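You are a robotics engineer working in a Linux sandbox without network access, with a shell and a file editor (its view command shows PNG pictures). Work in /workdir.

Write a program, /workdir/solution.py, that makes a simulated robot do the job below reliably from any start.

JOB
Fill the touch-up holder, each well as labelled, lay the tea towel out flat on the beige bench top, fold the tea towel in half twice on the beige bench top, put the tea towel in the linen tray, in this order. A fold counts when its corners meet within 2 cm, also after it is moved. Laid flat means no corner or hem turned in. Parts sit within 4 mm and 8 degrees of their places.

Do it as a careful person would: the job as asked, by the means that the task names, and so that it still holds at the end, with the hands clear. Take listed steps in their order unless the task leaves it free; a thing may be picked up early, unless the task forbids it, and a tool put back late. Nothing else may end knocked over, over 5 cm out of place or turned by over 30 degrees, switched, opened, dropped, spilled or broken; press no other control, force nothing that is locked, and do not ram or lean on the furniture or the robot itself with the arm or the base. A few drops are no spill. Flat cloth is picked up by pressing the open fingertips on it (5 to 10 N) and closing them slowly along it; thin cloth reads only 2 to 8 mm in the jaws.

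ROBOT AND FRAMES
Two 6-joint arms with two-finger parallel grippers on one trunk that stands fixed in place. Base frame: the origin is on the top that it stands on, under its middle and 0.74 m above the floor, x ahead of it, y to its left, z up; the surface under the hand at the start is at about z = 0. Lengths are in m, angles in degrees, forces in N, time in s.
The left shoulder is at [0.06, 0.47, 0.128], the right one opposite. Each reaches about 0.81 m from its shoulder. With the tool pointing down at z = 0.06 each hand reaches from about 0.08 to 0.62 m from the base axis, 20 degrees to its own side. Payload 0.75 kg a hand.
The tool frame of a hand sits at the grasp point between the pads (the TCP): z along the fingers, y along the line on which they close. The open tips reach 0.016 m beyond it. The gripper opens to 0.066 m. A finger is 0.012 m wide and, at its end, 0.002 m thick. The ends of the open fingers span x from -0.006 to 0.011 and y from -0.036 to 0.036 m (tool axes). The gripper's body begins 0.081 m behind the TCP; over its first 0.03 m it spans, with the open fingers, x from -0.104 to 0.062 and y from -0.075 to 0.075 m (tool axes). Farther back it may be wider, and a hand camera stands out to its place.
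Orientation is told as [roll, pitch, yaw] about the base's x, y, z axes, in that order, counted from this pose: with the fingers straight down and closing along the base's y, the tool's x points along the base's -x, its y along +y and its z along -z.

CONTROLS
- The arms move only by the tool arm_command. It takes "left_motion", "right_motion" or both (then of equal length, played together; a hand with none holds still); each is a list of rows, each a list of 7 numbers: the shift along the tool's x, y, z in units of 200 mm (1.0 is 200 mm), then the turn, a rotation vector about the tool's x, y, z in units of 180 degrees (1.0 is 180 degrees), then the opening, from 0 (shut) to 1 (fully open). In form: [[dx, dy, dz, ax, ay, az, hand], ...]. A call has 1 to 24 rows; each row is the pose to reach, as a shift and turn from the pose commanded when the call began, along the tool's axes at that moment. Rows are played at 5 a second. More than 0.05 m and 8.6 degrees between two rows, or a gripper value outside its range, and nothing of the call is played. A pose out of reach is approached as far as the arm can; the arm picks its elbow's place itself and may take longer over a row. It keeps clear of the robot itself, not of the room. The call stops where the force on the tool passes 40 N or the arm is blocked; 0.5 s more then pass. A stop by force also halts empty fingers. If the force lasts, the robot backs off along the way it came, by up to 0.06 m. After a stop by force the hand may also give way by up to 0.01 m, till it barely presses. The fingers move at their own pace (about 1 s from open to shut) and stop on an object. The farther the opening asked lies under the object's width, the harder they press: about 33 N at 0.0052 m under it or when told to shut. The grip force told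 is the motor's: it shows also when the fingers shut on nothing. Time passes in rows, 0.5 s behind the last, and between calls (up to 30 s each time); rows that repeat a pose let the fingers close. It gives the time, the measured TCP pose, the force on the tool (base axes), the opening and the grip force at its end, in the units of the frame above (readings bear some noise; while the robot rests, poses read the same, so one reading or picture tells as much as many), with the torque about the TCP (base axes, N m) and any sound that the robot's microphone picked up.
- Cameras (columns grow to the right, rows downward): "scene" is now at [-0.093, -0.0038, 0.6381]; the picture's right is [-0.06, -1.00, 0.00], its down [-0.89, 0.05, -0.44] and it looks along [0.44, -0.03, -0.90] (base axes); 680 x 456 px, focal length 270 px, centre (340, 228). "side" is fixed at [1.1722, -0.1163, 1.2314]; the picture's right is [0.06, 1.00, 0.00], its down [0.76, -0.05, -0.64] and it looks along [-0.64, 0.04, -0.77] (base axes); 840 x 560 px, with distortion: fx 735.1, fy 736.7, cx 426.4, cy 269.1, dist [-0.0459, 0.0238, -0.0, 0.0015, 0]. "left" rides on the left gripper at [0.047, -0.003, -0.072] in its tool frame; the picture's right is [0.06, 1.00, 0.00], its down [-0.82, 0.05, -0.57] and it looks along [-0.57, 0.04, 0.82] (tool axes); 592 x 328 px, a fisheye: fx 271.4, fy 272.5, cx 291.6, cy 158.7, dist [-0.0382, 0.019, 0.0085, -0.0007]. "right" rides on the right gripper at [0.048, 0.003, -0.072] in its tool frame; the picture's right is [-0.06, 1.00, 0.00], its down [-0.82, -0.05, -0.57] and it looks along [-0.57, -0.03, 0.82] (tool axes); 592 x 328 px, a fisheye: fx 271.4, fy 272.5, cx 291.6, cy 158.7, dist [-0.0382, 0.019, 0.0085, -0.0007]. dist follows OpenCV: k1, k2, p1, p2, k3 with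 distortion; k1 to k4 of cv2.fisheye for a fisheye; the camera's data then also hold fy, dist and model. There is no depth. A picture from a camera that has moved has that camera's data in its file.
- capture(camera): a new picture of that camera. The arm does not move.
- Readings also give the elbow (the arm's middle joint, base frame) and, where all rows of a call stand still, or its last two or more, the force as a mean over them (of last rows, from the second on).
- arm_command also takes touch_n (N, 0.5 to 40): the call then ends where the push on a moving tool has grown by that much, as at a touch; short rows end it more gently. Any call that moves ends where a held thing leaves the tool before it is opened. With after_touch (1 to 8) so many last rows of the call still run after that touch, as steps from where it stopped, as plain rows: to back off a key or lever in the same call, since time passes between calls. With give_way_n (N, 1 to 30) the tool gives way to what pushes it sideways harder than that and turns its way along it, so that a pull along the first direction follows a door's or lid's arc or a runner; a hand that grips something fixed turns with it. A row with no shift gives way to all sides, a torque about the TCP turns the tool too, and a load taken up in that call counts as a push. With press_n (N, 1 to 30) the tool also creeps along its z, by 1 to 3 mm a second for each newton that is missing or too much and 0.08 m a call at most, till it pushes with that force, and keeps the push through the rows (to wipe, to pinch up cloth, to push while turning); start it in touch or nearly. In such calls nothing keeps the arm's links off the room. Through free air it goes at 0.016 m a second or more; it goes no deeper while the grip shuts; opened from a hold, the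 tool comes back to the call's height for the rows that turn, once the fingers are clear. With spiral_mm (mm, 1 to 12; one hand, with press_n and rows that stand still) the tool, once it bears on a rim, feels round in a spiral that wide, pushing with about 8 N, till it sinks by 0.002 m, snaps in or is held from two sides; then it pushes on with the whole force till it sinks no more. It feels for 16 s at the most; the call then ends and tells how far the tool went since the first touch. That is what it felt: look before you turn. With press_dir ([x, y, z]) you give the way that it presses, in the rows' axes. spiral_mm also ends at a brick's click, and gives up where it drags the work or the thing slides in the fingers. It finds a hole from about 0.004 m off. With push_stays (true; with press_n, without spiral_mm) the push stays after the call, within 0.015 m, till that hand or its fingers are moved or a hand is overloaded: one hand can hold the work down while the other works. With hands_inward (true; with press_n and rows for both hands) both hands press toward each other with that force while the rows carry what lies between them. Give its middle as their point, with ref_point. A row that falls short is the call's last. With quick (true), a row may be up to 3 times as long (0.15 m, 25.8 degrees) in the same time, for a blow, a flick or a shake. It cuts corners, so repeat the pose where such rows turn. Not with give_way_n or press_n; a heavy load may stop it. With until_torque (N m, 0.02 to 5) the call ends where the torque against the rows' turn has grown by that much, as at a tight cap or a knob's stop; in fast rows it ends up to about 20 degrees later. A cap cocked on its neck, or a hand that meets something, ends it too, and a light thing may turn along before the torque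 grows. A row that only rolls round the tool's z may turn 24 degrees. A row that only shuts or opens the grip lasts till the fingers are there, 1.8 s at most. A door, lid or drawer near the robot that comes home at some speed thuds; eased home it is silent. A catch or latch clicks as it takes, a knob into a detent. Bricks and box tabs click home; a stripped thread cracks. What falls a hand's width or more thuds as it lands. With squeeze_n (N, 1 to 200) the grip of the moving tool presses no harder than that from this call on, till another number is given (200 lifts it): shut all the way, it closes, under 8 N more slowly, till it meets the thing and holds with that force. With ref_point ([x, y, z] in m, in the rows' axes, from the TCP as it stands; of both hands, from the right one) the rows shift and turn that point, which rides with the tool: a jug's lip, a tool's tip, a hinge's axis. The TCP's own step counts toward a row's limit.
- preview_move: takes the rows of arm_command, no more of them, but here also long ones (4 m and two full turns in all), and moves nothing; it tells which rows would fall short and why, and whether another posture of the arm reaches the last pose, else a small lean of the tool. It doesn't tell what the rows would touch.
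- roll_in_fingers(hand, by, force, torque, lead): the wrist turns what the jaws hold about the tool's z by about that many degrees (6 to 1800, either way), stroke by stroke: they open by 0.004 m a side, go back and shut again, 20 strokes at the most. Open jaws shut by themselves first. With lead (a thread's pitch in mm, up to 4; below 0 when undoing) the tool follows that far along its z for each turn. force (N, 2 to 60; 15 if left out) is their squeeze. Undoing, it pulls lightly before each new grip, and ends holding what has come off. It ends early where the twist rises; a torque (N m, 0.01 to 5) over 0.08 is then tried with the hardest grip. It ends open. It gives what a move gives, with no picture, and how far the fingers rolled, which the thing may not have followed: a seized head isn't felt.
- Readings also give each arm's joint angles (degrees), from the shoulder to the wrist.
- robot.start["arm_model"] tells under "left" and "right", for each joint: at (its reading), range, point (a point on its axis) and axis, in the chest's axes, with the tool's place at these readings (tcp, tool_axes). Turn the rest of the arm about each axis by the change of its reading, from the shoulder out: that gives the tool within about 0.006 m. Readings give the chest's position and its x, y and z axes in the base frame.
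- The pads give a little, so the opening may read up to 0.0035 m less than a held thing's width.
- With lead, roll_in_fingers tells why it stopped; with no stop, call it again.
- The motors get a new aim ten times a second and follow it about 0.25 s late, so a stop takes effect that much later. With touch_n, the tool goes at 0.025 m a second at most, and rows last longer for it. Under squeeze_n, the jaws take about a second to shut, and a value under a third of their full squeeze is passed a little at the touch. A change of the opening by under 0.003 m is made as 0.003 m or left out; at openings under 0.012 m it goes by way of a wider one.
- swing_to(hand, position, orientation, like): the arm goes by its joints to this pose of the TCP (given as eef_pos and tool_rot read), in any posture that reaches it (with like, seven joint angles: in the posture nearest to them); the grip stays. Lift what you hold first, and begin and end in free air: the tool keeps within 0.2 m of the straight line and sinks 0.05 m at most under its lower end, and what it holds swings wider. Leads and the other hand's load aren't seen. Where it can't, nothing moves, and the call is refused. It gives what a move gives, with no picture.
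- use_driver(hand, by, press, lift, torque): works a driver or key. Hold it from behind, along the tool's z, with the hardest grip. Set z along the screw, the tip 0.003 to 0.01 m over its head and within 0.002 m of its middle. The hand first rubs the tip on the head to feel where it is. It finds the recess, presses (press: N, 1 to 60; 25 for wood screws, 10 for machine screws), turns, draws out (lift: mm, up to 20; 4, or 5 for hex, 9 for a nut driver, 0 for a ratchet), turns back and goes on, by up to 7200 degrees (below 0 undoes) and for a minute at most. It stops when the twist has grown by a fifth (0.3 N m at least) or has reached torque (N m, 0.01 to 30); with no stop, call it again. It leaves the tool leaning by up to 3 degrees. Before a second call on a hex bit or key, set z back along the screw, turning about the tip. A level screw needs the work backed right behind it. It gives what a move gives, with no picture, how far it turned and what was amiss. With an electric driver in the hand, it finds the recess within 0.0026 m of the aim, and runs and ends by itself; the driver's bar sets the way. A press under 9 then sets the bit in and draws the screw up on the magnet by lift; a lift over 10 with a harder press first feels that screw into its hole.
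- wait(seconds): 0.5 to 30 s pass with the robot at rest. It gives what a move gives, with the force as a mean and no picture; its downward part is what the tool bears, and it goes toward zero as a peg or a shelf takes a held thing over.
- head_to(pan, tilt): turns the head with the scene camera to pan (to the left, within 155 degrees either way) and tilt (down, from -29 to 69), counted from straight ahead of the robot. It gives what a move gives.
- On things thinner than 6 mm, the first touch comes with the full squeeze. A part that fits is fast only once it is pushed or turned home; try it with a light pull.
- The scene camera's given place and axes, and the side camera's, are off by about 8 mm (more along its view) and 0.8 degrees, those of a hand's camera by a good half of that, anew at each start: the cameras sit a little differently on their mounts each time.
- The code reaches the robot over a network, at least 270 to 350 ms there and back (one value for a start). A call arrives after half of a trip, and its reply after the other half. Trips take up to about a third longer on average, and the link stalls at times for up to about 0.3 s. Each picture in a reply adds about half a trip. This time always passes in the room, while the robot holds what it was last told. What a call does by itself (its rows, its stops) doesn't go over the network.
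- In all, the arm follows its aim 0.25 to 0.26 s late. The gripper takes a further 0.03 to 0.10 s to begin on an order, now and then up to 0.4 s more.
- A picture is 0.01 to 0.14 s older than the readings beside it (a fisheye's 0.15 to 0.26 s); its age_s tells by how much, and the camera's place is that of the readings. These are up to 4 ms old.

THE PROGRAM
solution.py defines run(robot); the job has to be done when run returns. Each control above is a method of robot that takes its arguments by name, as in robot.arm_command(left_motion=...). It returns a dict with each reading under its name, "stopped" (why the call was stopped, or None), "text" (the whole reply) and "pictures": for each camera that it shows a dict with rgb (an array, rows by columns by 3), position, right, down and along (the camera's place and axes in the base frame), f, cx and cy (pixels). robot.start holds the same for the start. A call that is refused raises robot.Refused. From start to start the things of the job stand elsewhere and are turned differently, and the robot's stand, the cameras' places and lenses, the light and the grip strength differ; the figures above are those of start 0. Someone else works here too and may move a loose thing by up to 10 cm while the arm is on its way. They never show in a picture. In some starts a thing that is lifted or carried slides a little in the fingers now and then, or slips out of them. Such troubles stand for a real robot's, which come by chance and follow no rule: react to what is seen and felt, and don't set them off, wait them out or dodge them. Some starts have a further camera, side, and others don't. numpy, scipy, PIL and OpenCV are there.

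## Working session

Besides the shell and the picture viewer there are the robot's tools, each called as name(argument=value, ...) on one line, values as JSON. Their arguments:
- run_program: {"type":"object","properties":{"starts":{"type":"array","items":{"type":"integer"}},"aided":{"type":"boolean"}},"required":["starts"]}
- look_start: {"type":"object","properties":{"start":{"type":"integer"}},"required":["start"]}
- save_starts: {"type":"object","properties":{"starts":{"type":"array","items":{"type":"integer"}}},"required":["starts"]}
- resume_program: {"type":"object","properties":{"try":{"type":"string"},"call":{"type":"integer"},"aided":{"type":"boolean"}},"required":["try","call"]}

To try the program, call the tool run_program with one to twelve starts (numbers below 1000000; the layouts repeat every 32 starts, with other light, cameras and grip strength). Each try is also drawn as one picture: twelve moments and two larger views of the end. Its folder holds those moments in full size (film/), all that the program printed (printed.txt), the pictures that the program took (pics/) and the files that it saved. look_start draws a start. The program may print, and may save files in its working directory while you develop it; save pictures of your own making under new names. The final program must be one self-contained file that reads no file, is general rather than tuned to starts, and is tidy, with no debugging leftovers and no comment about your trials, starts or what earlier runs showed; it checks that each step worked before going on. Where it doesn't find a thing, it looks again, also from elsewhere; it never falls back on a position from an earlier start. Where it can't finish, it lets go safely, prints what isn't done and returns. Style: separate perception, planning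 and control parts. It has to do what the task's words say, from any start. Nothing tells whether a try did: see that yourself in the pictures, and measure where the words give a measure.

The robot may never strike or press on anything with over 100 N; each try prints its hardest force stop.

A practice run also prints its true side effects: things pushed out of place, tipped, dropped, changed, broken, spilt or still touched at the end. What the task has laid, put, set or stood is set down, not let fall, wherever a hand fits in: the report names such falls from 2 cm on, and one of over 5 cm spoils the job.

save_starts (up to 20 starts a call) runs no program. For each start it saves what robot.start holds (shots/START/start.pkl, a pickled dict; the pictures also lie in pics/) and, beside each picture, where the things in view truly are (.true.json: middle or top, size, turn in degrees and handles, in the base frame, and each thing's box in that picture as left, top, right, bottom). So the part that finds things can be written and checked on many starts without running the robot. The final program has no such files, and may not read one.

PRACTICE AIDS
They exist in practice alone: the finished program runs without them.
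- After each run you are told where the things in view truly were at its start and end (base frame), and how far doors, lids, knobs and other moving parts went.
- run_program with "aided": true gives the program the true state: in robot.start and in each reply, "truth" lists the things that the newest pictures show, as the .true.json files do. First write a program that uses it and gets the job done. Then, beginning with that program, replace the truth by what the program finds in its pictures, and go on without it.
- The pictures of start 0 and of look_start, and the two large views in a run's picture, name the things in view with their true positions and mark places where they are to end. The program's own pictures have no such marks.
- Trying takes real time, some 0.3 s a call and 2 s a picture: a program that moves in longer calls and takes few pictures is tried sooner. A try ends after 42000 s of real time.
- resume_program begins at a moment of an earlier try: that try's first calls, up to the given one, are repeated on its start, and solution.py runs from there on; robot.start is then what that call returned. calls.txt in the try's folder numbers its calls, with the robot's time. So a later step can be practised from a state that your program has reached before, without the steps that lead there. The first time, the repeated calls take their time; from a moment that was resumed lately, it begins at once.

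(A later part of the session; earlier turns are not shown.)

```bash
cd /workdir && cat src/31_plan_towel.py
```

```text
# ======================================================================================
# Planning: where the hands go with the towel
# ======================================================================================

Hand = namedtuple("Hand", "kinematics pose")
LEAST_ROOM = 0.008
HOVER = 0.035


class Room(Obstacles):
    """The filled holder, the tray and the robot's stand; lane is the y of the free way between holder and tray."""

    def __init__(self, arms, holder, tray):
        super().__init__(arms, holder, {kind: seat_in(holder, kind) for kind in KINDS})
        self.tray = tray
        self.holder_edge = holder_parts(holder)[0][:, 1].min()
        self.lane = (self.holder_edge + tray_parts(tray)[0][:, 1].max()) / 2 - 0.005

    def clearance(self, points):
        local = (points - self.tray.p) @ self.tray.R
        from_rim = np.abs((np.abs(local[:, :2]) - TRAY_HALF).max(axis=1)) - 0.002
        from_tray = np.hypot(np.maximum(from_rim, 0), np.maximum(local[:, 2] - TRAY_HEIGHT, 0))
        return min(super().clearance(points), from_tray.min())

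    def in_tray(self, points, inset=0.0):
        local = (at(points, 0.0) - self.tray.p) @ self.tray.R
        return (np.abs(local[..., :2]) < TRAY_HALF - inset).all(axis=-1)

    def for_hand(self, kinematics, pose, gap):
        """The clearance of a hand from the obstacles, of its body from the bench and of its arm from the post."""
        return min(self.clearance(placed(pose, hand_skin(round(gap, 3)))),
                   placed(pose, np.vstack(hand_parts()))[:, 2].min(),
                   length(link_points(kinematics, pose)[:, :2]).min() - POST_RADIUS - 0.05)

    def for_route(self, kinematics, route, gap=0.0, margin=0.05):
        """The least clearance along a route; below zero where the arm cannot follow it."""
        if any(kinematics.margin(pose) < margin for pose in route):
            return -1.0
        if np.abs(np.diff([kinematics.inverse(pose)[5] for pose in route])).max(initial=0.0) > np.pi:
            return -1.0
        return min(self.for_hand(kinematics, pose, gap) for pose in route)


def link_points(kinematics, pose):
    elbow, wrist, _ = kinematics.links(kinematics.inverse(pose))
    return np.vstack([np.linspace(kinematics.shoulder, elbow, 6), np.linspace(elbow, wrist, 7)])


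@functools.lru_cache(maxsize=1)
def hand_tree():
    return cKDTree(hand_skin(0.04))


def apart(a, b):
    """How far two hands and their arms are from each other, up to a few centimetres."""
    def from_hand(points, hand, reach):
        return min(hand_tree().query((points - hand.pose.p) @ hand.pose.R, distance_upper_bound=reach)[0].min(), reach)

    links_a, links_b = link_points(*a), link_points(*b)
    return min(from_hand(placed(a.pose, hand_skin(0.04)[::3]), b, 0.06),
               from_hand(links_a, b, 0.11) - 0.05, from_hand(links_b, a, 0.11) - 0.05,
               length(links_a[:, None] - links_b).min() - 0.10)


def reaching(kinematics, tip, R):
    """The pose with the fingertips at a point, leaning outward from orientation R as little as the reach allows."""
    axis = at(-left_of(direction(kinematics.azimuth(tip))), 0.0)
    poses = [tool_at(tip, R)]
    for lean in np.arange(0.03, 1.9, 0.03):
        if kinematics.margin(poses[-1]) > 0.13:
            return poses[-1]
        poses.append(tool_at(tip, turn(axis * lean) @ R))
    return max(poses, key=kinematics.margin)


def in_steps(poses, step=0.04):
    """The way from the first pose through the others, in short steps."""
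    steps = []
    for a, b in zip(poses, poses[1:]):
        count = int(max(length(b.p - a.p) / step, length(turn_between(a.R, b.R)) / 0.25)) + 1
        steps += [blend(a, b, t) for t in np.arange(1, count + 1) / count]
    return steps


def plan_transfer(room, hand, goal, gap, other):
    """A route for an empty hand over the cloth and the obstacles, clear of the other hand."""
    kinematics, start = hand

    def lifted(pose, height):
        return reaching(kinematics, at(tip_of(pose), max(height, tip_of(pose)[2])), pose.R)

    def over(height, detour):
        top, end = lifted(start, height), lifted(moved(goal, at(unit(goal.p - other.pose.p) * detour, 0.0)), height)
        first, last = kinematics.inverse(top), kinematics.inverse(end)
        return [kinematics.forward(joints) for joints in np.linspace(first, last, 9)] + [blend(end, goal, 0.5), goal]

    def clearance(route):
        return min(0.035, *(room.for_hand(kinematics, pose, gap) for pose in route[1:-2]),
                   *(apart(Hand(kinematics, pose), other) + 0.01 for pose in route[1:]))

    if length((goal.p - start.p)[:2]) < 0.06 and length(turn_between(start.R, goal.R)) < 0.5:
        return [raised(start, max(start.p[2], min(goal.p[2], start.p[2] + 0.03))), goal]
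    best = None
    for height, detour in itertools.product((0.11, 0.15, 0.20), (0.0, 0.04, 0.08)):
        route = over(height, detour)
        free = clearance(route)
        if best is None or free > best[0] + 0.003:
            best = (free, route)
        if free >= 0.035:
            break
    if best[0] < 0.02: log('   tight transfer %.3f' % best[0])  # dev
    return best[1]


def pinch_poses(kinematics, room, spot, across, gap, slack=0):
    """Poses with both fingertips at the height of a spot, closing along a direction give or take some degrees.

    They come with their costs, the cheapest first.
    """
    azimuth = kinematics.azimuth(spot)
    options = []
    for skew, flip, lean in itertools.product(range(-slack, slack + 1, 15), (-90, 90), range(-35, 36, 5)):
        yaw = heading(across) + np.radians(skew + flip)
        cost = np.radians(1.5 * abs(skew) + abs(lean)) + 0.05 * abs(wrap(yaw - azimuth))
        options.append((cost, tool_at(spot, pointing_down(yaw, np.radians(lean)))))
    for cost, pose in sorted(options, key=lambda option: option[0]):
        if room.for_route(kinematics, [pose, moved(pose, 0.06 * UP)], gap, margin=0.11) > LEAST_ROOM:
            yield cost, pose


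def plan_pinch(kinematics, room, spot, across, gap, slack=0, other=None):
    """The best pose for a pinch, or None."""
    poses = (pose for _, pose in pinch_poses(kinematics, room, spot, across, gap, slack))
    return next((pose for pose in poses if other is None or apart(Hand(kinematics, pose), other) > 0.015), None)


def plan_look(kinematics, room, point, yaw, distance):
    """A pose from which the hand camera sees a point from above, at about this yaw or half a turn from it; or None."""
    azimuth = kinematics.azimuth(point)
    yaws = sorted((yaw, yaw + np.pi), key=lambda each: abs(wrap(each - azimuth)) - 0.9 * (each == yaw))
    poses = (looking_at(point, pointing_down(each, lean, azimuth), distance)
             for each in yaws for lean in np.arange(0.0, 1.1, 0.04))
    return next((pose for pose in poses if room.for_route(kinematics, [pose], FULL_GAP, margin=0.08) > 0.02), None)


def holding_route(hand, tips, turned=0.0):
    """Upright poses that take the fingertips through some points while the hand's yaw changes by an angle."""
    kinematics, start = hand
    corners = np.vstack([tip_of(start), tips])
    points = np.vstack([np.linspace(a, b, 4)[1:] for a, b in zip(corners, corners[1:])])
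    first, last = kinematics.azimuth(corners[0]), kinematics.azimuth(corners[-1])
    roll = wrap(yaw_of(start.R) - first)
    rolls = np.linspace(roll, np.clip(roll + turned - wrap(last - first), -2.6, 2.6), len(points) + 1)[1:]
    return [reaching(kinematics, point, pointing_down(kinematics.azimuth(point) + roll))
            for point, roll in zip(points, rolls)]


def pair_routes(hands, middles, shares=None, span=None):
    """Routes for the left and the right hand on which their middle goes through some points.

    By the given share of the way at each point, the line between them is turned to run along y.
    """
    line = tip_of(hands[0].pose) - tip_of(hands[1].pose)
    turned = 0.0 if shares is None else wrap(np.pi / 2 - heading(line))
    shares = np.zeros(len(middles)) if shares is None else np.array(shares)
    halves = at(direction(heading(line) + turned * shares) * (span or length(line[:2])) / 2, 0.0)
    return [holding_route(hand, np.array(middles) + side * halves, turned) for hand, side in zip(hands, (1, -1))]


def plan_hem_lift(room, hands, way):
    """Routes that raise a held hem to where it hangs free, ready to be laid out toward +x (way 1) or -x (way -1)."""
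    middle = (tip_of(hands[0].pose) + tip_of(hands[1].pose))[:2] / 2
    shares, heights = np.array([0.15, 0.4, 0.8, 1.0]), np.array([0.08, 0.17, 0.28, 0.33])
    options = []
    for x in (0.125, 0.145, 0.17) if way > 0 else (0.49, 0.47, 0.44):
        middles = at(middle + shares[:, None] * ([x, room.lane] - middle), heights)
        options.append(pair_routes(hands, middles, [0.1, 0.4, 0.9, 1.0]))
        if all(room.for_route(hand.kinematics, route[-3:]) > 0.02 for hand, route in zip(hands, options[-1])):
            break
    return options[-1]


def hem_lay(start, way):
    """The points through which the middle of a hanging hem goes as the towel is laid out behind it."""
    return [at(start[:2] + [way * along, 0.0], z)
            for along, z in ((0.0, 0.275), (0.10, 0.20), (0.20, 0.10), (0.265, 0.045), (0.295, 0.032))]


Fold = namedtuple("Fold", "hang inset gap press least_gap tilts")
FIRST_FOLD = Fold(hang=0.130, inset=0.014, gap=0.042, press=6, least_gap=0.001, tilts=[(14, 45), (24, 45)])
SECOND_FOLD = Fold(hang=0.200, inset=0.012, gap=0.048, press=8, least_gap=0.0032, tilts=[(30, 30), (38, 30), (46, 30)])
FoldPlan = namedtuple("FoldPlan", "ends pinches base lift lay")


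def edge_frame(xy, z, way, tilt=0.0):
    """The frame of a held edge that travels along a way, with the hands leaning ahead of it."""
    return Pose(at(xy, z), about_z(heading(way)) @ about_y(tilt))


def fold_frames(fold, end, first_tilt, last_tilt):
    """Frames for a fold's edge from where the cloth hangs free to where it lies, after being drawn toward -x."""
    way, hang = np.array([-1.0, 0.0]), fold.hang
    course = [(hang + 0.11, hang + 0.018, 0.0), (hang + 0.07, hang - 0.008, 0.0), (hang - 0.02, hang - 0.045, 0.3),
              (0.04, 0.038, 1.0), (0.012, 0.017, 1.0), (0.0, 0.011, 1.0)]
    return [edge_frame(end - before * way, z, way, np.radians(first_tilt + share * (last_tilt - first_tilt)))
            for before, z, share in course]


def fold_ends(room, fold):
    """Places where a fold's edge may be laid down: in the lane if it is long, or else between the two arms."""
    if fold is FIRST_FOLD:
        nearest = 0.21 + 0.5 * max(-0.07 - room.lane, 0.0)
        return box((nearest, nearest + 0.025), (room.lane, room.lane + 0.015))
    return box((0.178, 0.163), min(-0.01, room.holder_edge - 0.135) + np.array([0.0, 0.015]))


def plan_fold(arms, room, fold, ends):
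    """How both hands pinch a fold's line near its ends (left, right), lift it and lay it down; None if they cannot."""
    line, middle = unit(ends[0] - ends[1]), ends.mean(axis=0)
    base = edge_frame(middle, 0.001, left_of(line))
    options = [list(pinch_poses(kinematics, room, at(end - side * fold.inset * line, 0.001), left_of(line), fold.gap))
               for kinematics, end, side in zip(arms, ends, (1, -1))]
    for tilts, end in itertools.product(fold.tilts, fold_ends(room, fold)):
        lay = fold_frames(fold, end, *tilts)
        hanging = moved(lay[0], 0.012 * UP)
        free = Pose(np.array([middle[0], (middle[1] + end[1]) / 2, hanging.p[2]]), blend(base, hanging, 0.3).R)
        lift = [raised(base, 0.03), free, hanging]
        frames = [base] + in_steps([base] + lift + lay, 0.08)
        routes = []
        for kinematics, poses in zip(arms, options):
            own = ((cost, [compose(frame, relative(base, pose)) for frame in frames]) for cost, pose in poses)
            routes.append([(cost, route) for cost, route in own if room.for_route(kinematics, route) > LEAST_ROOM])
        for (_, left), (_, right) in sorted(itertools.product(*routes), key=lambda pair: pair[0][0] + pair[1][0]):
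            if all(apart(Hand(arms[0], a), Hand(arms[1], b)) > 0.02 for a, b in zip(left, right)):
                log('   fold plan', tilts, end, [np.degrees([np.arccos(-g.R[2, 2]), yaw_of(g.R)]).round() for g in (left[0], right[0])], 'room', [round(room.for_route(k, r), 3) for k, r in zip(arms, (left, right))], 'margin', [round(min(map(k.margin, r)), 2) for k, r in zip(arms, (left, right))])  # dev
                return FoldPlan(ends, (left[0], right[0]), base, in_steps(lift), in_steps(lay))
    return None


def place_for_second_fold(room):
    """Where the once-folded towel lies best: along x, and far enough from the holder for the left hand to lean."""
    return flat_pose((0.31, min(-0.02, room.holder_edge - 0.21)), np.pi)


def plan_slide(kinematics, now, goal, contact):
    """Poses for shut fingers that rest on a point of a flat piece and take it along from one pose to another."""
    frames = [now] + in_steps([now, goal], 0.05)
    points = [placed(frame, at(contact * (1 + 0.02 * i / len(frames)), 0.003)) for i, frame in enumerate(frames)]
    turned = np.linspace(0, turn_between(now.R, goal.R)[2], len(frames))
    first, last = kinematics.azimuth(points[0]), kinematics.azimuth(points[-1])
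    yaw = first + wrap(last - first - turned[-1]) / 2
    return [reaching(kinematics, point, pointing_down(yaw + angle)) for point, angle in zip(points, turned)]


SCOOP_GAP = 0.04
SCOOP_TILT = np.radians(45)
Scoop = namedtuple("Scoop", "before under shut")


def plan_scoop(kinematics, room, nose, outward):
    """How the lower finger slides on the bench under a fold's edge and the upper one shuts on it; or None."""
    yaw = min((heading(outward) + side * np.pi / 2 for side in (-1, 1)),
              key=lambda yaw: abs(wrap(yaw - kinematics.azimuth(nose))))
    R = pointing_down(yaw, SCOOP_TILT, heading(-outward))
    to_lower_tip = -np.sign(R[2, 1]) * R[:, 1] * SCOOP_GAP / 2
    before, under = (tool_at(at(nose + ahead * outward, 0.0) - to_lower_tip, R) for ahead in (0.02, -0.022))
    fits = room.for_route(kinematics, [moved(before, 0.06 * UP), before, under], SCOOP_GAP, margin=0.1) > 0.012
    return Scoop(before, under, moved(under, to_lower_tip)) if fits else None


def plan_carry(hand, tray, outward):
    """Routes that lift a scooped packet, take it beyond the tray's far rim, and lay it in over that rim."""
    kinematics, start = hand
    nose, hang, way = tip_of(start)[:2], SECOND_FOLD.hang, -tray.R[:2, 0]
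    hold = relative(edge_frame(nose, tip_of(start)[2], outward, SCOOP_TILT), start)
    rim = tray.p[:2] - TRAY_HALF[0] * way

    def pose(xy, z, way):
        poses = [compose(edge_frame(xy, z, way, tilt), hold) for tilt in np.radians(np.arange(22, 61, 4))]
        return next((pose for pose in poses if kinematics.margin(moved(pose, 0.02 * UP)) > 0.1), poses[-1])

    high = hang + 0.075
    lift = [moved(start, 0.025 * UP)] + [pose(nose - back * outward, z, outward)
                                         for back, z in ((0.03, 0.12), (0.09, hang), (0.11, high))]
    course = [(-0.045, hang + 0.012), (0.02, hang + 0.012), (0.055, hang - 0.003), (0.085, hang - 0.038),
              (0.107, hang - 0.072), (0.14, hang - 0.095), (0.2, 0.056), (TRAY_HALF[0] + 0.088, 0.022)]
    return lift, pose(rim - 0.045 * way, high, way), [pose(rim + inside * way, z, way) for inside, z in course]
```

```bash
cd /workdir && cat src/40_control.py src/00_head.py && cat exp/r1.py exp/r2.py && cat dev/mm.py dev/lg.sh
```

```text
# ======================================================================================
# Control: moving the arms and taking pictures
# ======================================================================================

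ROW_TIME = 0.2
MAX_ROWS = 24
MAX_STEP = 0.045
MAX_TURN = np.radians(8.0)


class Trouble(Exception):
    """A step could not be done."""


class Arm:
    """One arm's latest readings and the pose that it was last told to take."""

    def __init__(self, side, reply):
        self.side = side
        self.kinematics = Kinematics(side)
        self.note(reply)
        self.command, self.command_known = self.read, False
        self.told_gap = min(self.gap, FULL_GAP)
        self.mount = None

    def note(self, reply):
        def reading(name):
            return np.array(reply[self.side + "_" + name], float)

        R = Rotation.from_euler("xyz", reading("tool_rot"), degrees=True).as_matrix() @ FINGERS_DOWN
        self.read = Pose(reading("eef_pos"), R)
        self.angles = reading("joint angles")
        self.joints = self.kinematics.from_readings(self.angles)
        self.gap = float(reading("finger_gap"))
        self.force, self.torque = reading("contact_force"), reading("ft_torque")

    @property
    def pose(self):
        """Where the tool truly is."""
        return self.kinematics.true_pose(self.read, self.joints)

    @property
    def aim(self):
        """Where the tool would truly be if it followed its command exactly."""
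        return self.kinematics.true_pose(self.command, self.kinematics.inverse(self.command))

    @property
    def tip(self):
        return tip_of(self.pose)

    @property
    def down(self):
        """The way down in the axes of the next call's rows."""
        return (-UP @ self.command.R).tolist()

    def parts(self):
        return arm_parts(self.kinematics, self.joints + self.kinematics.joint_errors, self.gap)

    def rows(self, poses, gaps):
        steps = [relative(self.command, pose) for pose in poses]
        return [[*(step.p / 0.2).tolist(), *(Rotation.from_matrix(step.R).as_rotvec() / np.pi).tolist(),
                 float(np.clip(gap / FULL_GAP, 0, 1))] for step, gap in zip(steps, gaps)]


def timed(routes, speed):
    """Poses, one a row, along routes of equally many corners that are to be travelled together."""
    def rows_needed(a, b):
        return max(length(b.p - a.p) / min(speed * ROW_TIME, MAX_STEP), length(turn_between(a.R, b.R)) / MAX_TURN)

    needs = np.max([[rows_needed(a, b) for a, b in zip(route, route[1:])] for route in routes], axis=0)
    reached = np.append(0.0, np.cumsum(needs + 1e-6))
    count = int(np.ceil(reached[-1]))
    places = np.interp(np.arange(1, count + 1) / count * reached[-1], reached, np.arange(len(reached)))
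    legs = np.minimum(places.astype(int), len(needs) - 1)
    return [[blend(route[leg], route[leg + 1], place - leg) for leg, place in zip(legs, places)] for route in routes]


class Rig:
    """The robot's controls, in true poses."""

    def __init__(self, robot):
        self.robot = robot
        self.left, self.right = self.arms = [Arm(side, robot.start) for side in ("left", "right")]
        self.head_camera = None
        self.bench_colours = defaultdict(list)
        DEV['robot'] = robot; DEV['rig'] = self  # dev

    def call(self, control, **arguments):
        DEV['calls'] += 1  # dev
        try:
            reply = getattr(self.robot, control)(**arguments)
        except self.robot.Refused as refusal:
            log('   REFUSED', control, refusal)  # dev
            raise Trouble(f"the robot refused a call: {refusal}") from None
        if "left_eef_pos" in reply:
            for arm in self.arms:
                arm.note(reply)
        DEV['t'] = reply.get('t', DEV['t']); DEV['reply'] = reply  # dev
        if reply.get('truth'): DEV.setdefault('truth', {}).update({t['name']: t for t in reply['truth']})  # dev
        if reply['stopped']: log('   stopped:', reply['stopped'])  # dev
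        return reply

    def play(self, tracks, gaps, **options):
        """Plays each arm's poses (as read) with its openings; returns why it stopped early, if it did."""
        count = len(next(iter(tracks.values())))
        size = int(np.ceil(count / np.ceil(count / MAX_ROWS)))
        for first in range(0, count, size):
            part = slice(first, first + size)
            motions = {arm.side + "_motion": arm.rows(poses[part], gaps[arm][part]) for arm, poses in tracks.items()}
            reply = self.call("arm_command", **motions, **options)
            stopped = reply["stopped"] or next((key for key in reply if "out of reach" in key), None)
            if stopped and not reply["stopped"]: log('   SHORT', stopped, reply[stopped])  # dev
            for arm, poses in tracks.items():
                arm.command, arm.told_gap = poses[part][-1], gaps[arm][part][-1]
                if stopped or "press_n" in options:
                    arm.command, arm.command_known = arm.read, False
            if stopped:
                return stopped
        return None

    def travel(self, routes, speed=0.22, gap=None, rest=0, **options):
        """Takes each arm through its true poses; rest rows at the end stand still."""
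        tracks = timed([[arm.command] + [arm.kinematics.read_pose(pose) for pose in route]
                        for arm, route in routes.items()], speed)
        tracks = {arm: track + track[-1:] * rest for arm, track in zip(routes, tracks)}
        gaps = {arm: [arm.told_gap if gap is None else gap] * len(track) for arm, track in tracks.items()}
        return self.play(tracks, gaps, **options)

    def move(self, arm, *route, **options):
        return self.travel({arm: route}, **options)

    def shift(self, arm, offset, **options):
        """Moves the command by an offset in base axes."""
        aim = arm.aim
        return self.move(arm, Pose(aim.p + offset, aim.R), **options)

    def home_in(self, arm, goal, **options):
        """Moves so that the tool itself comes to the goal, if it trails its command as it does now."""
        aim, pose = arm.aim, arm.pose
        return self.move(arm, Pose(goal.p + aim.p - pose.p, aim.R @ pose.R.T @ goal.R), **options)

    def grip(self, arms, gap, rows=1, **options):
        """Takes the fingers to a gap, evenly over some rows."""
        gaps = {arm: np.linspace(min(arm.gap, FULL_GAP), gap, rows + 1)[1:] for arm in arms}
        return self.play({arm: [arm.command] * rows for arm in arms}, gaps, **options)

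    def swing(self, arm, pose):
        """Goes to a nearby pose by the joints, which also makes the command known again."""
        read = arm.kinematics.read_pose(pose)
        orientation = Rotation.from_matrix(read.R @ FINGERS_DOWN).as_euler("xyz", degrees=True)
        stopped = self.call("swing_to", hand=arm.side, position=read.p.tolist(), orientation=orientation.tolist(),
                            like=arm.angles.tolist())["stopped"]
        arm.command, arm.command_known = (arm.read, False) if stopped else (read, True)
        return stopped

    def regain_command(self, arm):
        if not arm.command_known:
            with contextlib.suppress(Trouble):
                self.swing(arm, arm.aim)

    def capture(self, camera):
        return View(self.call("capture", camera=camera)["pictures"][camera])

    def _balanced(self, view, camera, bare_bench):
        """Sets a view's colours by the bench in it if that lies bare, or else by the camera's earlier pictures."""
        earlier = self.bench_colours[camera]
        bench = bench_colour_in(view) if bare_bench or not earlier else None
        if bench is None:
            bench = np.median(earlier or [BENCH_COLOUR], axis=0)
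        else:
            earlier.append(bench)
        balance(view, bench)
        DEV['view'] = view  # dev
        return view

    def look(self, arm, bare_bench=True):
        """A picture from an arm's hand camera, with the robot's own parts marked as in the way."""
        view = self.capture(arm.side)
        view.pose = compose(arm.pose, arm.mount or relative(arm.read, view.given))
        block(view, [placed(arm.pose, part) for part in finger_parts(arm.gap)], margin=4)
        block(view, self.other(arm).parts())
        return self._balanced(view, arm.side, bare_bench)

    def overview(self, bare_bench=True):
        """A picture from the head camera, with the arms marked as in the way."""
        view = self.capture("scene")
        view.pose = self.head_camera or view.given
        block(view, self.left.parts() + self.right.parts())
        return self._balanced(view, "scene", bare_bench)

    def other(self, arm):
        return self.right if arm is self.left else self.left
"""Fill the touch-up holder, lay the tea towel flat, fold it twice and put it in the linen tray.

The file has five parts: geometry, perception, planning, control and the job itself.
Lengths are in metres and angles in radians unless a name or a call says degrees.
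"""
import contextlib
import copy
import functools
import itertools
from collections import defaultdict, namedtuple

import cv2
import numpy as np
from scipy import ndimage
from scipy.optimize import least_squares
from scipy.spatial import cKDTree
from scipy.spatial.transform import Rotation
import os, pickle, sys, time  # dev
np.set_printoptions(suppress=True, precision=4, linewidth=200)  # dev
DEV = dict(n=0, t=0.0, f=None, calls=0, robot=None)  # dev
def log(*a):  # dev
    if DEV['f'] is None: DEV['f'] = open('log.txt', 'a') if DEV['robot'] else sys.stdout  # dev
    print('[%d %.0f]' % (DEV['calls'], DEV['t']), *a, file=DEV['f'], flush=True)  # dev
def dump(name, obj):  # dev
    if DEV['robot']: pickle.dump(obj, open('d%04d_%s.pkl' % (DEV['calls'], name), 'wb'))  # dev
def show(name, rgb):  # dev
    if DEV['robot']: cv2.imwrite('v%04d_%s.jpg' % (DEV['calls'], name), np.ascontiguousarray(rgb[..., ::-1]))  # dev
def show_edges(name, view):  # dev
    im = np.where(view.blocked[..., None] > 0, view.rgb // 2 + np.uint8([40, 0, 0]), view.rgb).astype(np.uint8)  # dev
    im = cv2.resize(im, None, fx=2, fy=2, interpolation=cv2.INTER_CUBIC)  # dev
    for (u, v), ok in zip(*DEV['edges']): cv2.circle(im, (int((u * 2 + .5) * 8), int((v * 2 + .5) * 8)), 8, (0, 255, 0) if ok else (255, 0, 0), -1, shift=3)  # dev
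    show(name, im); return im  # dev
def view_state(v): return {k: (tuple(x) if isinstance(x, Pose) else x) for k, x in vars(v).items() if k != 'colour'}  # dev
exec(open('/workdir/exp/resume.py').read())
def resume(robot,cal,folds=0):
    rig=Rig(robot); holder,bench=load_cal(rig,cal); save_cal(rig,holder,bench)
    for a in rig.arms: a.told_gap=FULL_GAP if a.gap>0.02 else 0.0; rig.regain_command(a)
    rig.overview()
    stock=Stock([a.kinematics for a in rig.arms],holder,bench); stock.seated=set(KINDS)
    job=TowelJob(rig,stock); job.folds=folds
    return rig,job
exec(open('/workdir/exp/r1.py').read())
def run(robot):
    rig,job=resume(robot,'/workdir/runs/016_start0/cal.pkl'); job.STEPS=9
    try: job.run()
    except Trouble as t: print('END',t)
import sys,glob,cv2,numpy as np
sys.path.insert(0,'/workdir/dev')
from util import montage
# usage: mm.py run cols cellwidth [filters]   (filter 'a-b' = call range)
run=sys.argv[1]; runs=sorted(glob.glob('/workdir/runs/*'))
d=runs[-1] if run=='last' else [r for r in runs if r.split('/')[-1].startswith(run)][0]
W=int(sys.argv[3]); ims=[]; fl=[a for a in sys.argv[4:] if not a[0].isdigit()]; rg=[tuple(map(int,a.split('-'))) for a in sys.argv[4:] if a[0].isdigit()]
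for f in sorted(glob.glob(d+'/v*.jpg')):
    n=f.split('/')[-1]
    if fl and not any(k in n for k in fl): continue
    if rg and not any(a<=int(n[1:5])<=b for a,b in rg): continue
    im=cv2.imread(f)
    if 'survey' in n or 'trail' in n and 'side' not in n or 'diagonal' in n: im=im[:, 100:500]
    if 'side' in n: im=np.clip(im*1.3,0,255).astype(np.uint8)
    s=W/im.shape[1]; s=min(s,0.85*W/im.shape[0]); im=cv2.resize(im,None,fx=s,fy=s,interpolation=cv2.INTER_AREA if s<1 else cv2.INTER_CUBIC)
    cv2.putText(im,n[1:-4],(3,14),0,0.45,(0,255,255),1); ims.append(im)
print(len(ims)); montage(ims,int(sys.argv[2]),bgr=True)
#!/bin/bash
cd /workdir; d=$(ls -d runs/* | tail -1); echo $d; grep -v "stopped in row\|pinch plan" $d/log.txt | cut -c1-${1:-250}; tail -5 $d/printed.txt | cut -c1-300
```

```bash
cd /workdir && cat src/10_geometry.py && sed -n 1,110p src/20_see_base.py
```

```text
# ======================================================================================
# Geometry: poses, the arms' kinematics and the cameras
# ======================================================================================

UP = np.array([0.0, 0.0, 1.0])
FINGERS_DOWN = np.diag([-1.0, 1.0, -1.0])
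FULL_GAP = 0.066
TIP_LENGTH = 0.016
FINGERTIP = np.array([0.004, 0.0, TIP_LENGTH])

Pose = namedtuple("Pose", "p R")


def unit(v):
    v = np.asarray(v, float)
    return v / np.maximum(np.linalg.norm(v, axis=-1, keepdims=True), 1e-12)


def length(v):
    return np.linalg.norm(v, axis=-1)


def at(xy, z):
    """Points at height z over the given places."""
    xy = np.asarray(xy, float)[..., :2]
    return np.concatenate([xy, np.broadcast_to(z, xy.shape[:-1])[..., None]], axis=-1)


def heading(v):
    return np.arctan2(v[1], v[0])


def direction(angle):
    return np.stack([np.cos(angle), np.sin(angle)], axis=-1)


def left_of(v):
    return np.stack([-v[..., 1], v[..., 0]], axis=-1)


def wrap(angle, period=2 * np.pi):
    return (angle + period / 2) % period - period / 2


def turn(vector):
    return Rotation.from_rotvec(vector).as_matrix()


def turn_between(a, b):
    """The rotation vector, in base axes, that takes orientation a to orientation b."""
    return Rotation.from_matrix(b @ a.T).as_rotvec()


def about_y(a):
    c, s = np.cos(a), np.sin(a)
    return np.array([[c, 0, s], [0, 1, 0], [-s, 0, c]])


def about_z(a):
    c, s = np.cos(a), np.sin(a)
    return np.array([[c, -s, 0], [s, c, 0], [0, 0, 1]])


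def pointing_down(yaw, lean=0.0, lean_heading=None):
    """A tool orientation: fingers down, then leant so that they point toward lean_heading."""
    toward = yaw if lean_heading is None else lean_heading
    axis = np.array([np.sin(toward), -np.cos(toward), 0.0])
    return turn(axis * lean) @ about_z(yaw) @ FINGERS_DOWN


def blend(a, b, t):
    return Pose(a.p + t * (b.p - a.p), turn(t * turn_between(a.R, b.R)) @ a.R)


def compose(a, b):
    return Pose(a.p + a.R @ b.p, a.R @ b.R)


def relative(a, b):
    """Pose b as seen from pose a."""
    return Pose(a.R.T @ (b.p - a.p), a.R.T @ b.R)


def nudged(pose, shift_and_turn):
    return Pose(pose.p + shift_and_turn[:3], turn(shift_and_turn[3:]) @ pose.R)


def pivoted(pose, pivot, shift_and_turn):
    """A pose turned about a pivot, and shifted."""
    R = turn(shift_and_turn[3:])
    return Pose(pivot + shift_and_turn[:3] + R @ (pose.p - pivot), R @ pose.R)


def flat_pose(xy, yaw=0.0, z=0.0):
    return Pose(at(xy, z), about_z(yaw))


def placed(pose, points):
    return pose.p + np.asarray(points) @ pose.R.T


def tip_of(pose):
    """The point between the fingertips."""
    return placed(pose, FINGERTIP)


def tool_at(tip, R):
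    return Pose(np.asarray(tip, float) - R @ FINGERTIP, R)


def moved(pose, offset):
    return Pose(pose.p + offset, pose.R)


def yaw_of(R):
    """The yaw that an orientation has once its fingers are brought straight down."""
    axis = np.cross(R[:, 2], -UP)
    return heading(-(turn(unit(axis) * np.arctan2(length(axis), -R[2, 2])) @ R)[:, 0])


class Kinematics:
    """One arm's joints, and the fixed errors between its readings and its true pose."""

    UPPER_ARM = np.array([0.06, 0.0, 0.30])
    FOREARM = 0.30
    HAND = 0.20
    LIMITS = np.radians([[-175, 175], [-104, 70], [2, 178], [-175, 175], [-105, 126], [-175, 175]])

    def __init__(self, side):
        self.mirror = 1.0 if side == "right" else -1.0
        self.shoulder = np.array([0.06, -0.47 * self.mirror, 0.128])
        self.joint_errors = np.zeros(6)

    def from_readings(self, degrees):
        m = self.mirror
        return np.radians(np.delete(degrees, 2)) * [m, 1, 1, m, 1, m]

    def links(self, q):
        """The elbow, the wrist and the tool pose."""
        waist = about_z(q[0])
        elbow = self.shoulder + waist @ about_y(q[1]) @ self.UPPER_ARM
        forearm = waist @ about_y(q[1] + q[2])
        wrist = elbow + self.FOREARM * forearm[:, 2]
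        R = forearm @ about_z(q[3]) @ about_y(q[4]) @ about_z(q[5])
        return elbow, wrist, Pose(wrist + self.HAND * R[:, 2], R)

    def forward(self, q):
        return self.links(q)[2]

    def inverse(self, pose):
        """The elbow-up joints for a pose; a pose beyond reach gives the stretched arm."""
        d = pose.p - self.HAND * pose.R[:, 2] - self.shoulder
        upper, fore, span = length(self.UPPER_ARM), self.FOREARM, length(d)
        crank = np.arctan2(self.UPPER_ARM[0], self.UPPER_ARM[2])
        inner = np.arccos(np.clip((upper ** 2 + span ** 2 - fore ** 2) / (2 * upper * span), -1, 1))
        bend = np.arccos(np.clip((span ** 2 - upper ** 2 - fore ** 2) / (2 * upper * fore), -1, 1))
        q = np.zeros(6)
        q[:3] = heading(d), np.arctan2(length(d[:2]), d[2]) - inner - crank, bend + crank
        w = (about_z(q[0]) @ about_y(q[1] + q[2])).T @ pose.R
        q[3:] = np.arctan2(w[1, 2], w[0, 2]), np.arccos(np.clip(w[2, 2], -1, 1)), np.arctan2(w[2, 1], -w[2, 0])
        return q

    def margin(self, pose):
        """How far the pose keeps the joints from their limits and from stretched postures."""
        q = self.inverse(pose)
        low, high = self.LIMITS.T
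        stretched = q[2] - np.radians(26)
        straight_wrist = q[4] - np.radians(15)
        rolled = np.radians(100) - abs(q[3])
        return min((q - low).min(), (high - q).min(), stretched, straight_wrist, rolled)

    def shifted(self, pose, q, errors):
        a, b = self.forward(q), self.forward(q + errors)
        return Pose(pose.p + b.p - a.p, b.R @ a.R.T @ pose.R)

    def true_pose(self, read, q):
        return self.shifted(read, q, self.joint_errors)

    def read_pose(self, true):
        """The reading that the arm shows when the tool truly is at this pose."""
        return self.shifted(true, self.inverse(true), -self.joint_errors)

    def azimuth(self, point):
        return heading(np.asarray(point)[:2] - self.shoulder[:2])


class View:
    """A picture with the lens and the pose of the camera that took it."""

    def __init__(self, picture):
        self.rgb = np.asarray(picture["rgb"])
        u, _, v = np.linalg.svd(np.array([picture["right"], picture["down"], picture["along"]], float).T)
        self.given = self.pose = Pose(np.array(picture["position"], float), u @ v)
        self.focal = np.array([picture["f"], picture.get("fy", picture["f"])], float)
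        self.centre = np.array([picture["cx"], picture["cy"]], float)
        self.fisheye = np.array(picture["dist"], float) if picture.get("model") == "fisheye" else None
        self.blocked = np.zeros(self.rgb.shape[:2], np.uint8)
        if self.fisheye is not None:
            rows, cols = np.indices(self.blocked.shape)
            self.blocked[np.hypot(cols - self.centre[0], rows - self.centre[1]) > 0.48 * self.rgb.shape[1]] = 1

    def _bend(self, angle):
        return 1 + np.polyval(np.append(self.fisheye[::-1], 0.0), angle ** 2)

    def pixels(self, local):
        if self.fisheye is None:
            return local[..., :2] / np.maximum(local[..., 2:], 1e-3) * self.focal + self.centre
        radius = np.maximum(length(local[..., :2]), 1e-9)
        angle = np.minimum(np.arctan2(radius, local[..., 2]), 1.5)
        return local[..., :2] * (angle * self._bend(angle) / radius)[..., None] * self.focal + self.centre

    def project(self, points):
        return self.pixels((np.asarray(points, float) - self.pose.p) @ self.pose.R)

    def local_rays(self, uv):
        m = (np.asarray(uv, float) - self.centre) / self.focal
        if self.fisheye is None:
            return unit(at(m, 1.0))
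        angle = bent = np.maximum(length(m), 1e-9)
        for _ in range(8):
            angle = bent / self._bend(angle)
        return at(m * (np.sin(angle) / bent)[..., None], np.cos(angle))

    def rays(self, uv):
        return self.local_rays(uv) @ self.pose.R.T

    def on_level(self, uv, z):
        """Where the rays through these pixels meet the level plane at height z."""
        rays = self.rays(uv)
        return self.pose.p + rays * ((z - self.pose.p[2]) / np.minimum(rays[..., 2], -1e-3))[..., None]

    def sample(self, image, uv, outside=0.0):
        """Values of an image of this view's size at pixel positions of any shape."""
        uv = np.asarray(uv, np.float32)
        flat = uv.reshape(-1, 2)
        grid = np.resize(flat, (len(flat) // 1024 + 1, 1024, 2))
        values = cv2.remap(image, grid, None, cv2.INTER_LINEAR, borderValue=(outside,) * 4)
        return values.reshape((-1,) + image.shape[2:])[:len(flat)].reshape(uv.shape[:-1] + image.shape[2:])

    def sees(self, uv):
        return self.sample(self.blocked.astype(np.float32), uv, outside=1.0) < 0.01

    def outline_of(self, points):
        """A mask of the convex body that these points span."""
        mask = np.zeros_like(self.blocked)
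        points = np.asarray(points, float).reshape(-1, 3)
        points = points[(points - self.pose.p) @ self.pose.R[:, 2] > 0.005]
        if len(points) > 2:
            hull = cv2.convexHull(np.round(np.clip(self.project(points), -2000, 2000) * 8).astype(np.int32))
            cv2.fillConvexPoly(mask, hull, 1, shift=3)
        return mask


# ======================================================================================
# Perception: colours, edges and the robot's own body
# ======================================================================================

BENCH_COLOUR = np.array([170.0, 150.0, 112.0], np.float32)
POST_RADIUS = 0.035
FOOT_RADIUS = 0.11


def ring(radius, z, count=16):
    return at(radius * direction(np.arange(count) * 2 * np.pi / count), z)


def box(*axes):
    return np.array(list(itertools.product(*axes)), float)


def finger_parts(gap):
    """Convex parts of the two fingers, as points in the tool frame."""
    sections = [(0.016, -0.003, 0.010, 0.003), (-0.025, -0.016, 0.017, 0.021),
                (-0.045, -0.021, 0.024, 0.040), (-0.081, -0.026, 0.028, 0.044)]
    parts = []
    for side in (-1, 1):
        cuts = [box((x0, x1), (side * gap / 2, side * (gap / 2 + thick)), (z,)) for z, x0, x1, thick in sections]
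        parts += [np.vstack(pair) for pair in zip(cuts, cuts[1:])]
    return parts


def hand_parts():
    """Convex parts of the hand behind the fingers: its body, its camera and the wrist."""
    return [box((-0.104, 0.062), (-0.03, 0.03), (-0.081, -0.135)),
            box((-0.035, 0.035), (-0.078, 0.078), (-0.081, -0.135)),
            box((0.030, 0.070), (-0.022, 0.022), (-0.062, -0.10)),
            box((-0.04, 0.04), (-0.04, 0.04), (-0.135, -0.23))]


def arm_parts(kinematics, joints, gap):
    """Convex parts of an arm from its shoulder outward, in the base frame."""
    elbow, wrist, tool = kinematics.links(joints)
    ball = np.vstack([ring(1.0, 0.0, 8), ring(0.7, 0.7, 8), ring(0.7, -0.7, 8), [UP, -UP]])
    links = [np.vstack([kinematics.shoulder + 0.05 * ball, elbow + 0.055 * ball]),
             np.vstack([elbow + 0.05 * ball, wrist + 0.045 * ball])]
    return links + [placed(tool, part) for part in hand_parts() + finger_parts(gap)]


def foot_parts(kinematics):
    foot = at(kinematics.shoulder, 0.0)
    return [foot + ring(FOOT_RADIUS, 0.01), foot + np.vstack([ring(0.075, 0.0), ring(0.07, 0.16)])]


def block(view, parts, margin=2):
    """Marks these convex bodies, grown by a margin in pixels, as hiding what lies behind."""
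    mask = np.zeros_like(view.blocked)
    for part in parts:
        mask |= view.outline_of(part)
    view.blocked |= cv2.dilate(mask, np.ones((2 * margin + 1,) * 2, np.uint8))


def bench_colour_in(view):
    """The bench top's colour in this picture, or None where too little of it shows."""
    rows, cols = np.mgrid[:view.rgb.shape[0]:4, :view.rgb.shape[1]:4]
    spot = view.on_level(np.stack([cols, rows], -1), 0.0)
    colour = view.rgb[rows, cols].astype(np.float32)
    r, g, b = np.moveaxis(colour, -1, 0)
    on_bench = (spot[..., 0] > -0.03) & (spot[..., 0] < 0.55) & (np.abs(spot[..., 1] + 0.05) < 0.55)
    beige = (g > 0.8 * r) & (g < 1.02 * r) & (b > 0.5 * r) & (b < 0.9 * g) & (r > 70)
    good = on_bench & beige & (view.blocked[rows, cols] == 0)
    if good.sum() < 150:
        return None
    lit = colour[good][r[good] >= np.percentile(r[good], 30)]
    return np.median(lit, axis=0)


def balance(view, bench):
    """Gives the view its colours as they would be if the bench had its standard colour."""
    view.colour = cv2.GaussianBlur(view.rgb.astype(np.float32), (0, 0), 0.6) * (BENCH_COLOUR / bench)


def chromaticity(colour):
    colour = np.asarray(colour, np.float32) + 4.0
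    return colour / colour.sum(axis=-1, keepdims=True)


def likeness(colours, colour, hue_tolerance, darkest=0.55, brightest=1.35):
    """From 0 to 1, how well pixels fit a colour under more or less light."""
    hue = length(chromaticity(colours) - chromaticity(colour)) / hue_tolerance
    light = np.log((colours.sum(axis=-1) + 1) / np.sum(colour))
    off = (light - np.clip(light, np.log(darkest), np.log(brightest))) / 0.12
    return np.exp(-0.5 * (hue ** 2 + off ** 2) ** 2).astype(np.float32)


class Chart:
    """A grid on a level plane, onto which pictures are drawn as seen from straight above."""

    def __init__(self, low, high, cell):
        self.low, self.cell = np.asarray(low, float)[:2], cell
        self.shape = tuple(np.round((np.asarray(high)[:2] - self.low) / cell).astype(int) + 1)
        self.places = self.low + cell * np.stack(np.indices(self.shape), axis=-1)

    @classmethod
    def around(cls, centre, reach, cell):
        reach = cell * np.ceil(reach / cell)
        return cls(np.asarray(centre)[:2] - reach, np.asarray(centre)[:2] + reach, cell)

    def draw(self, view, image, z):
        """The image on this grid at height z, and where the view sees the grid."""
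        uv = view.project(at(self.places, z))
        return view.sample(image, uv), view.sees(uv)
```

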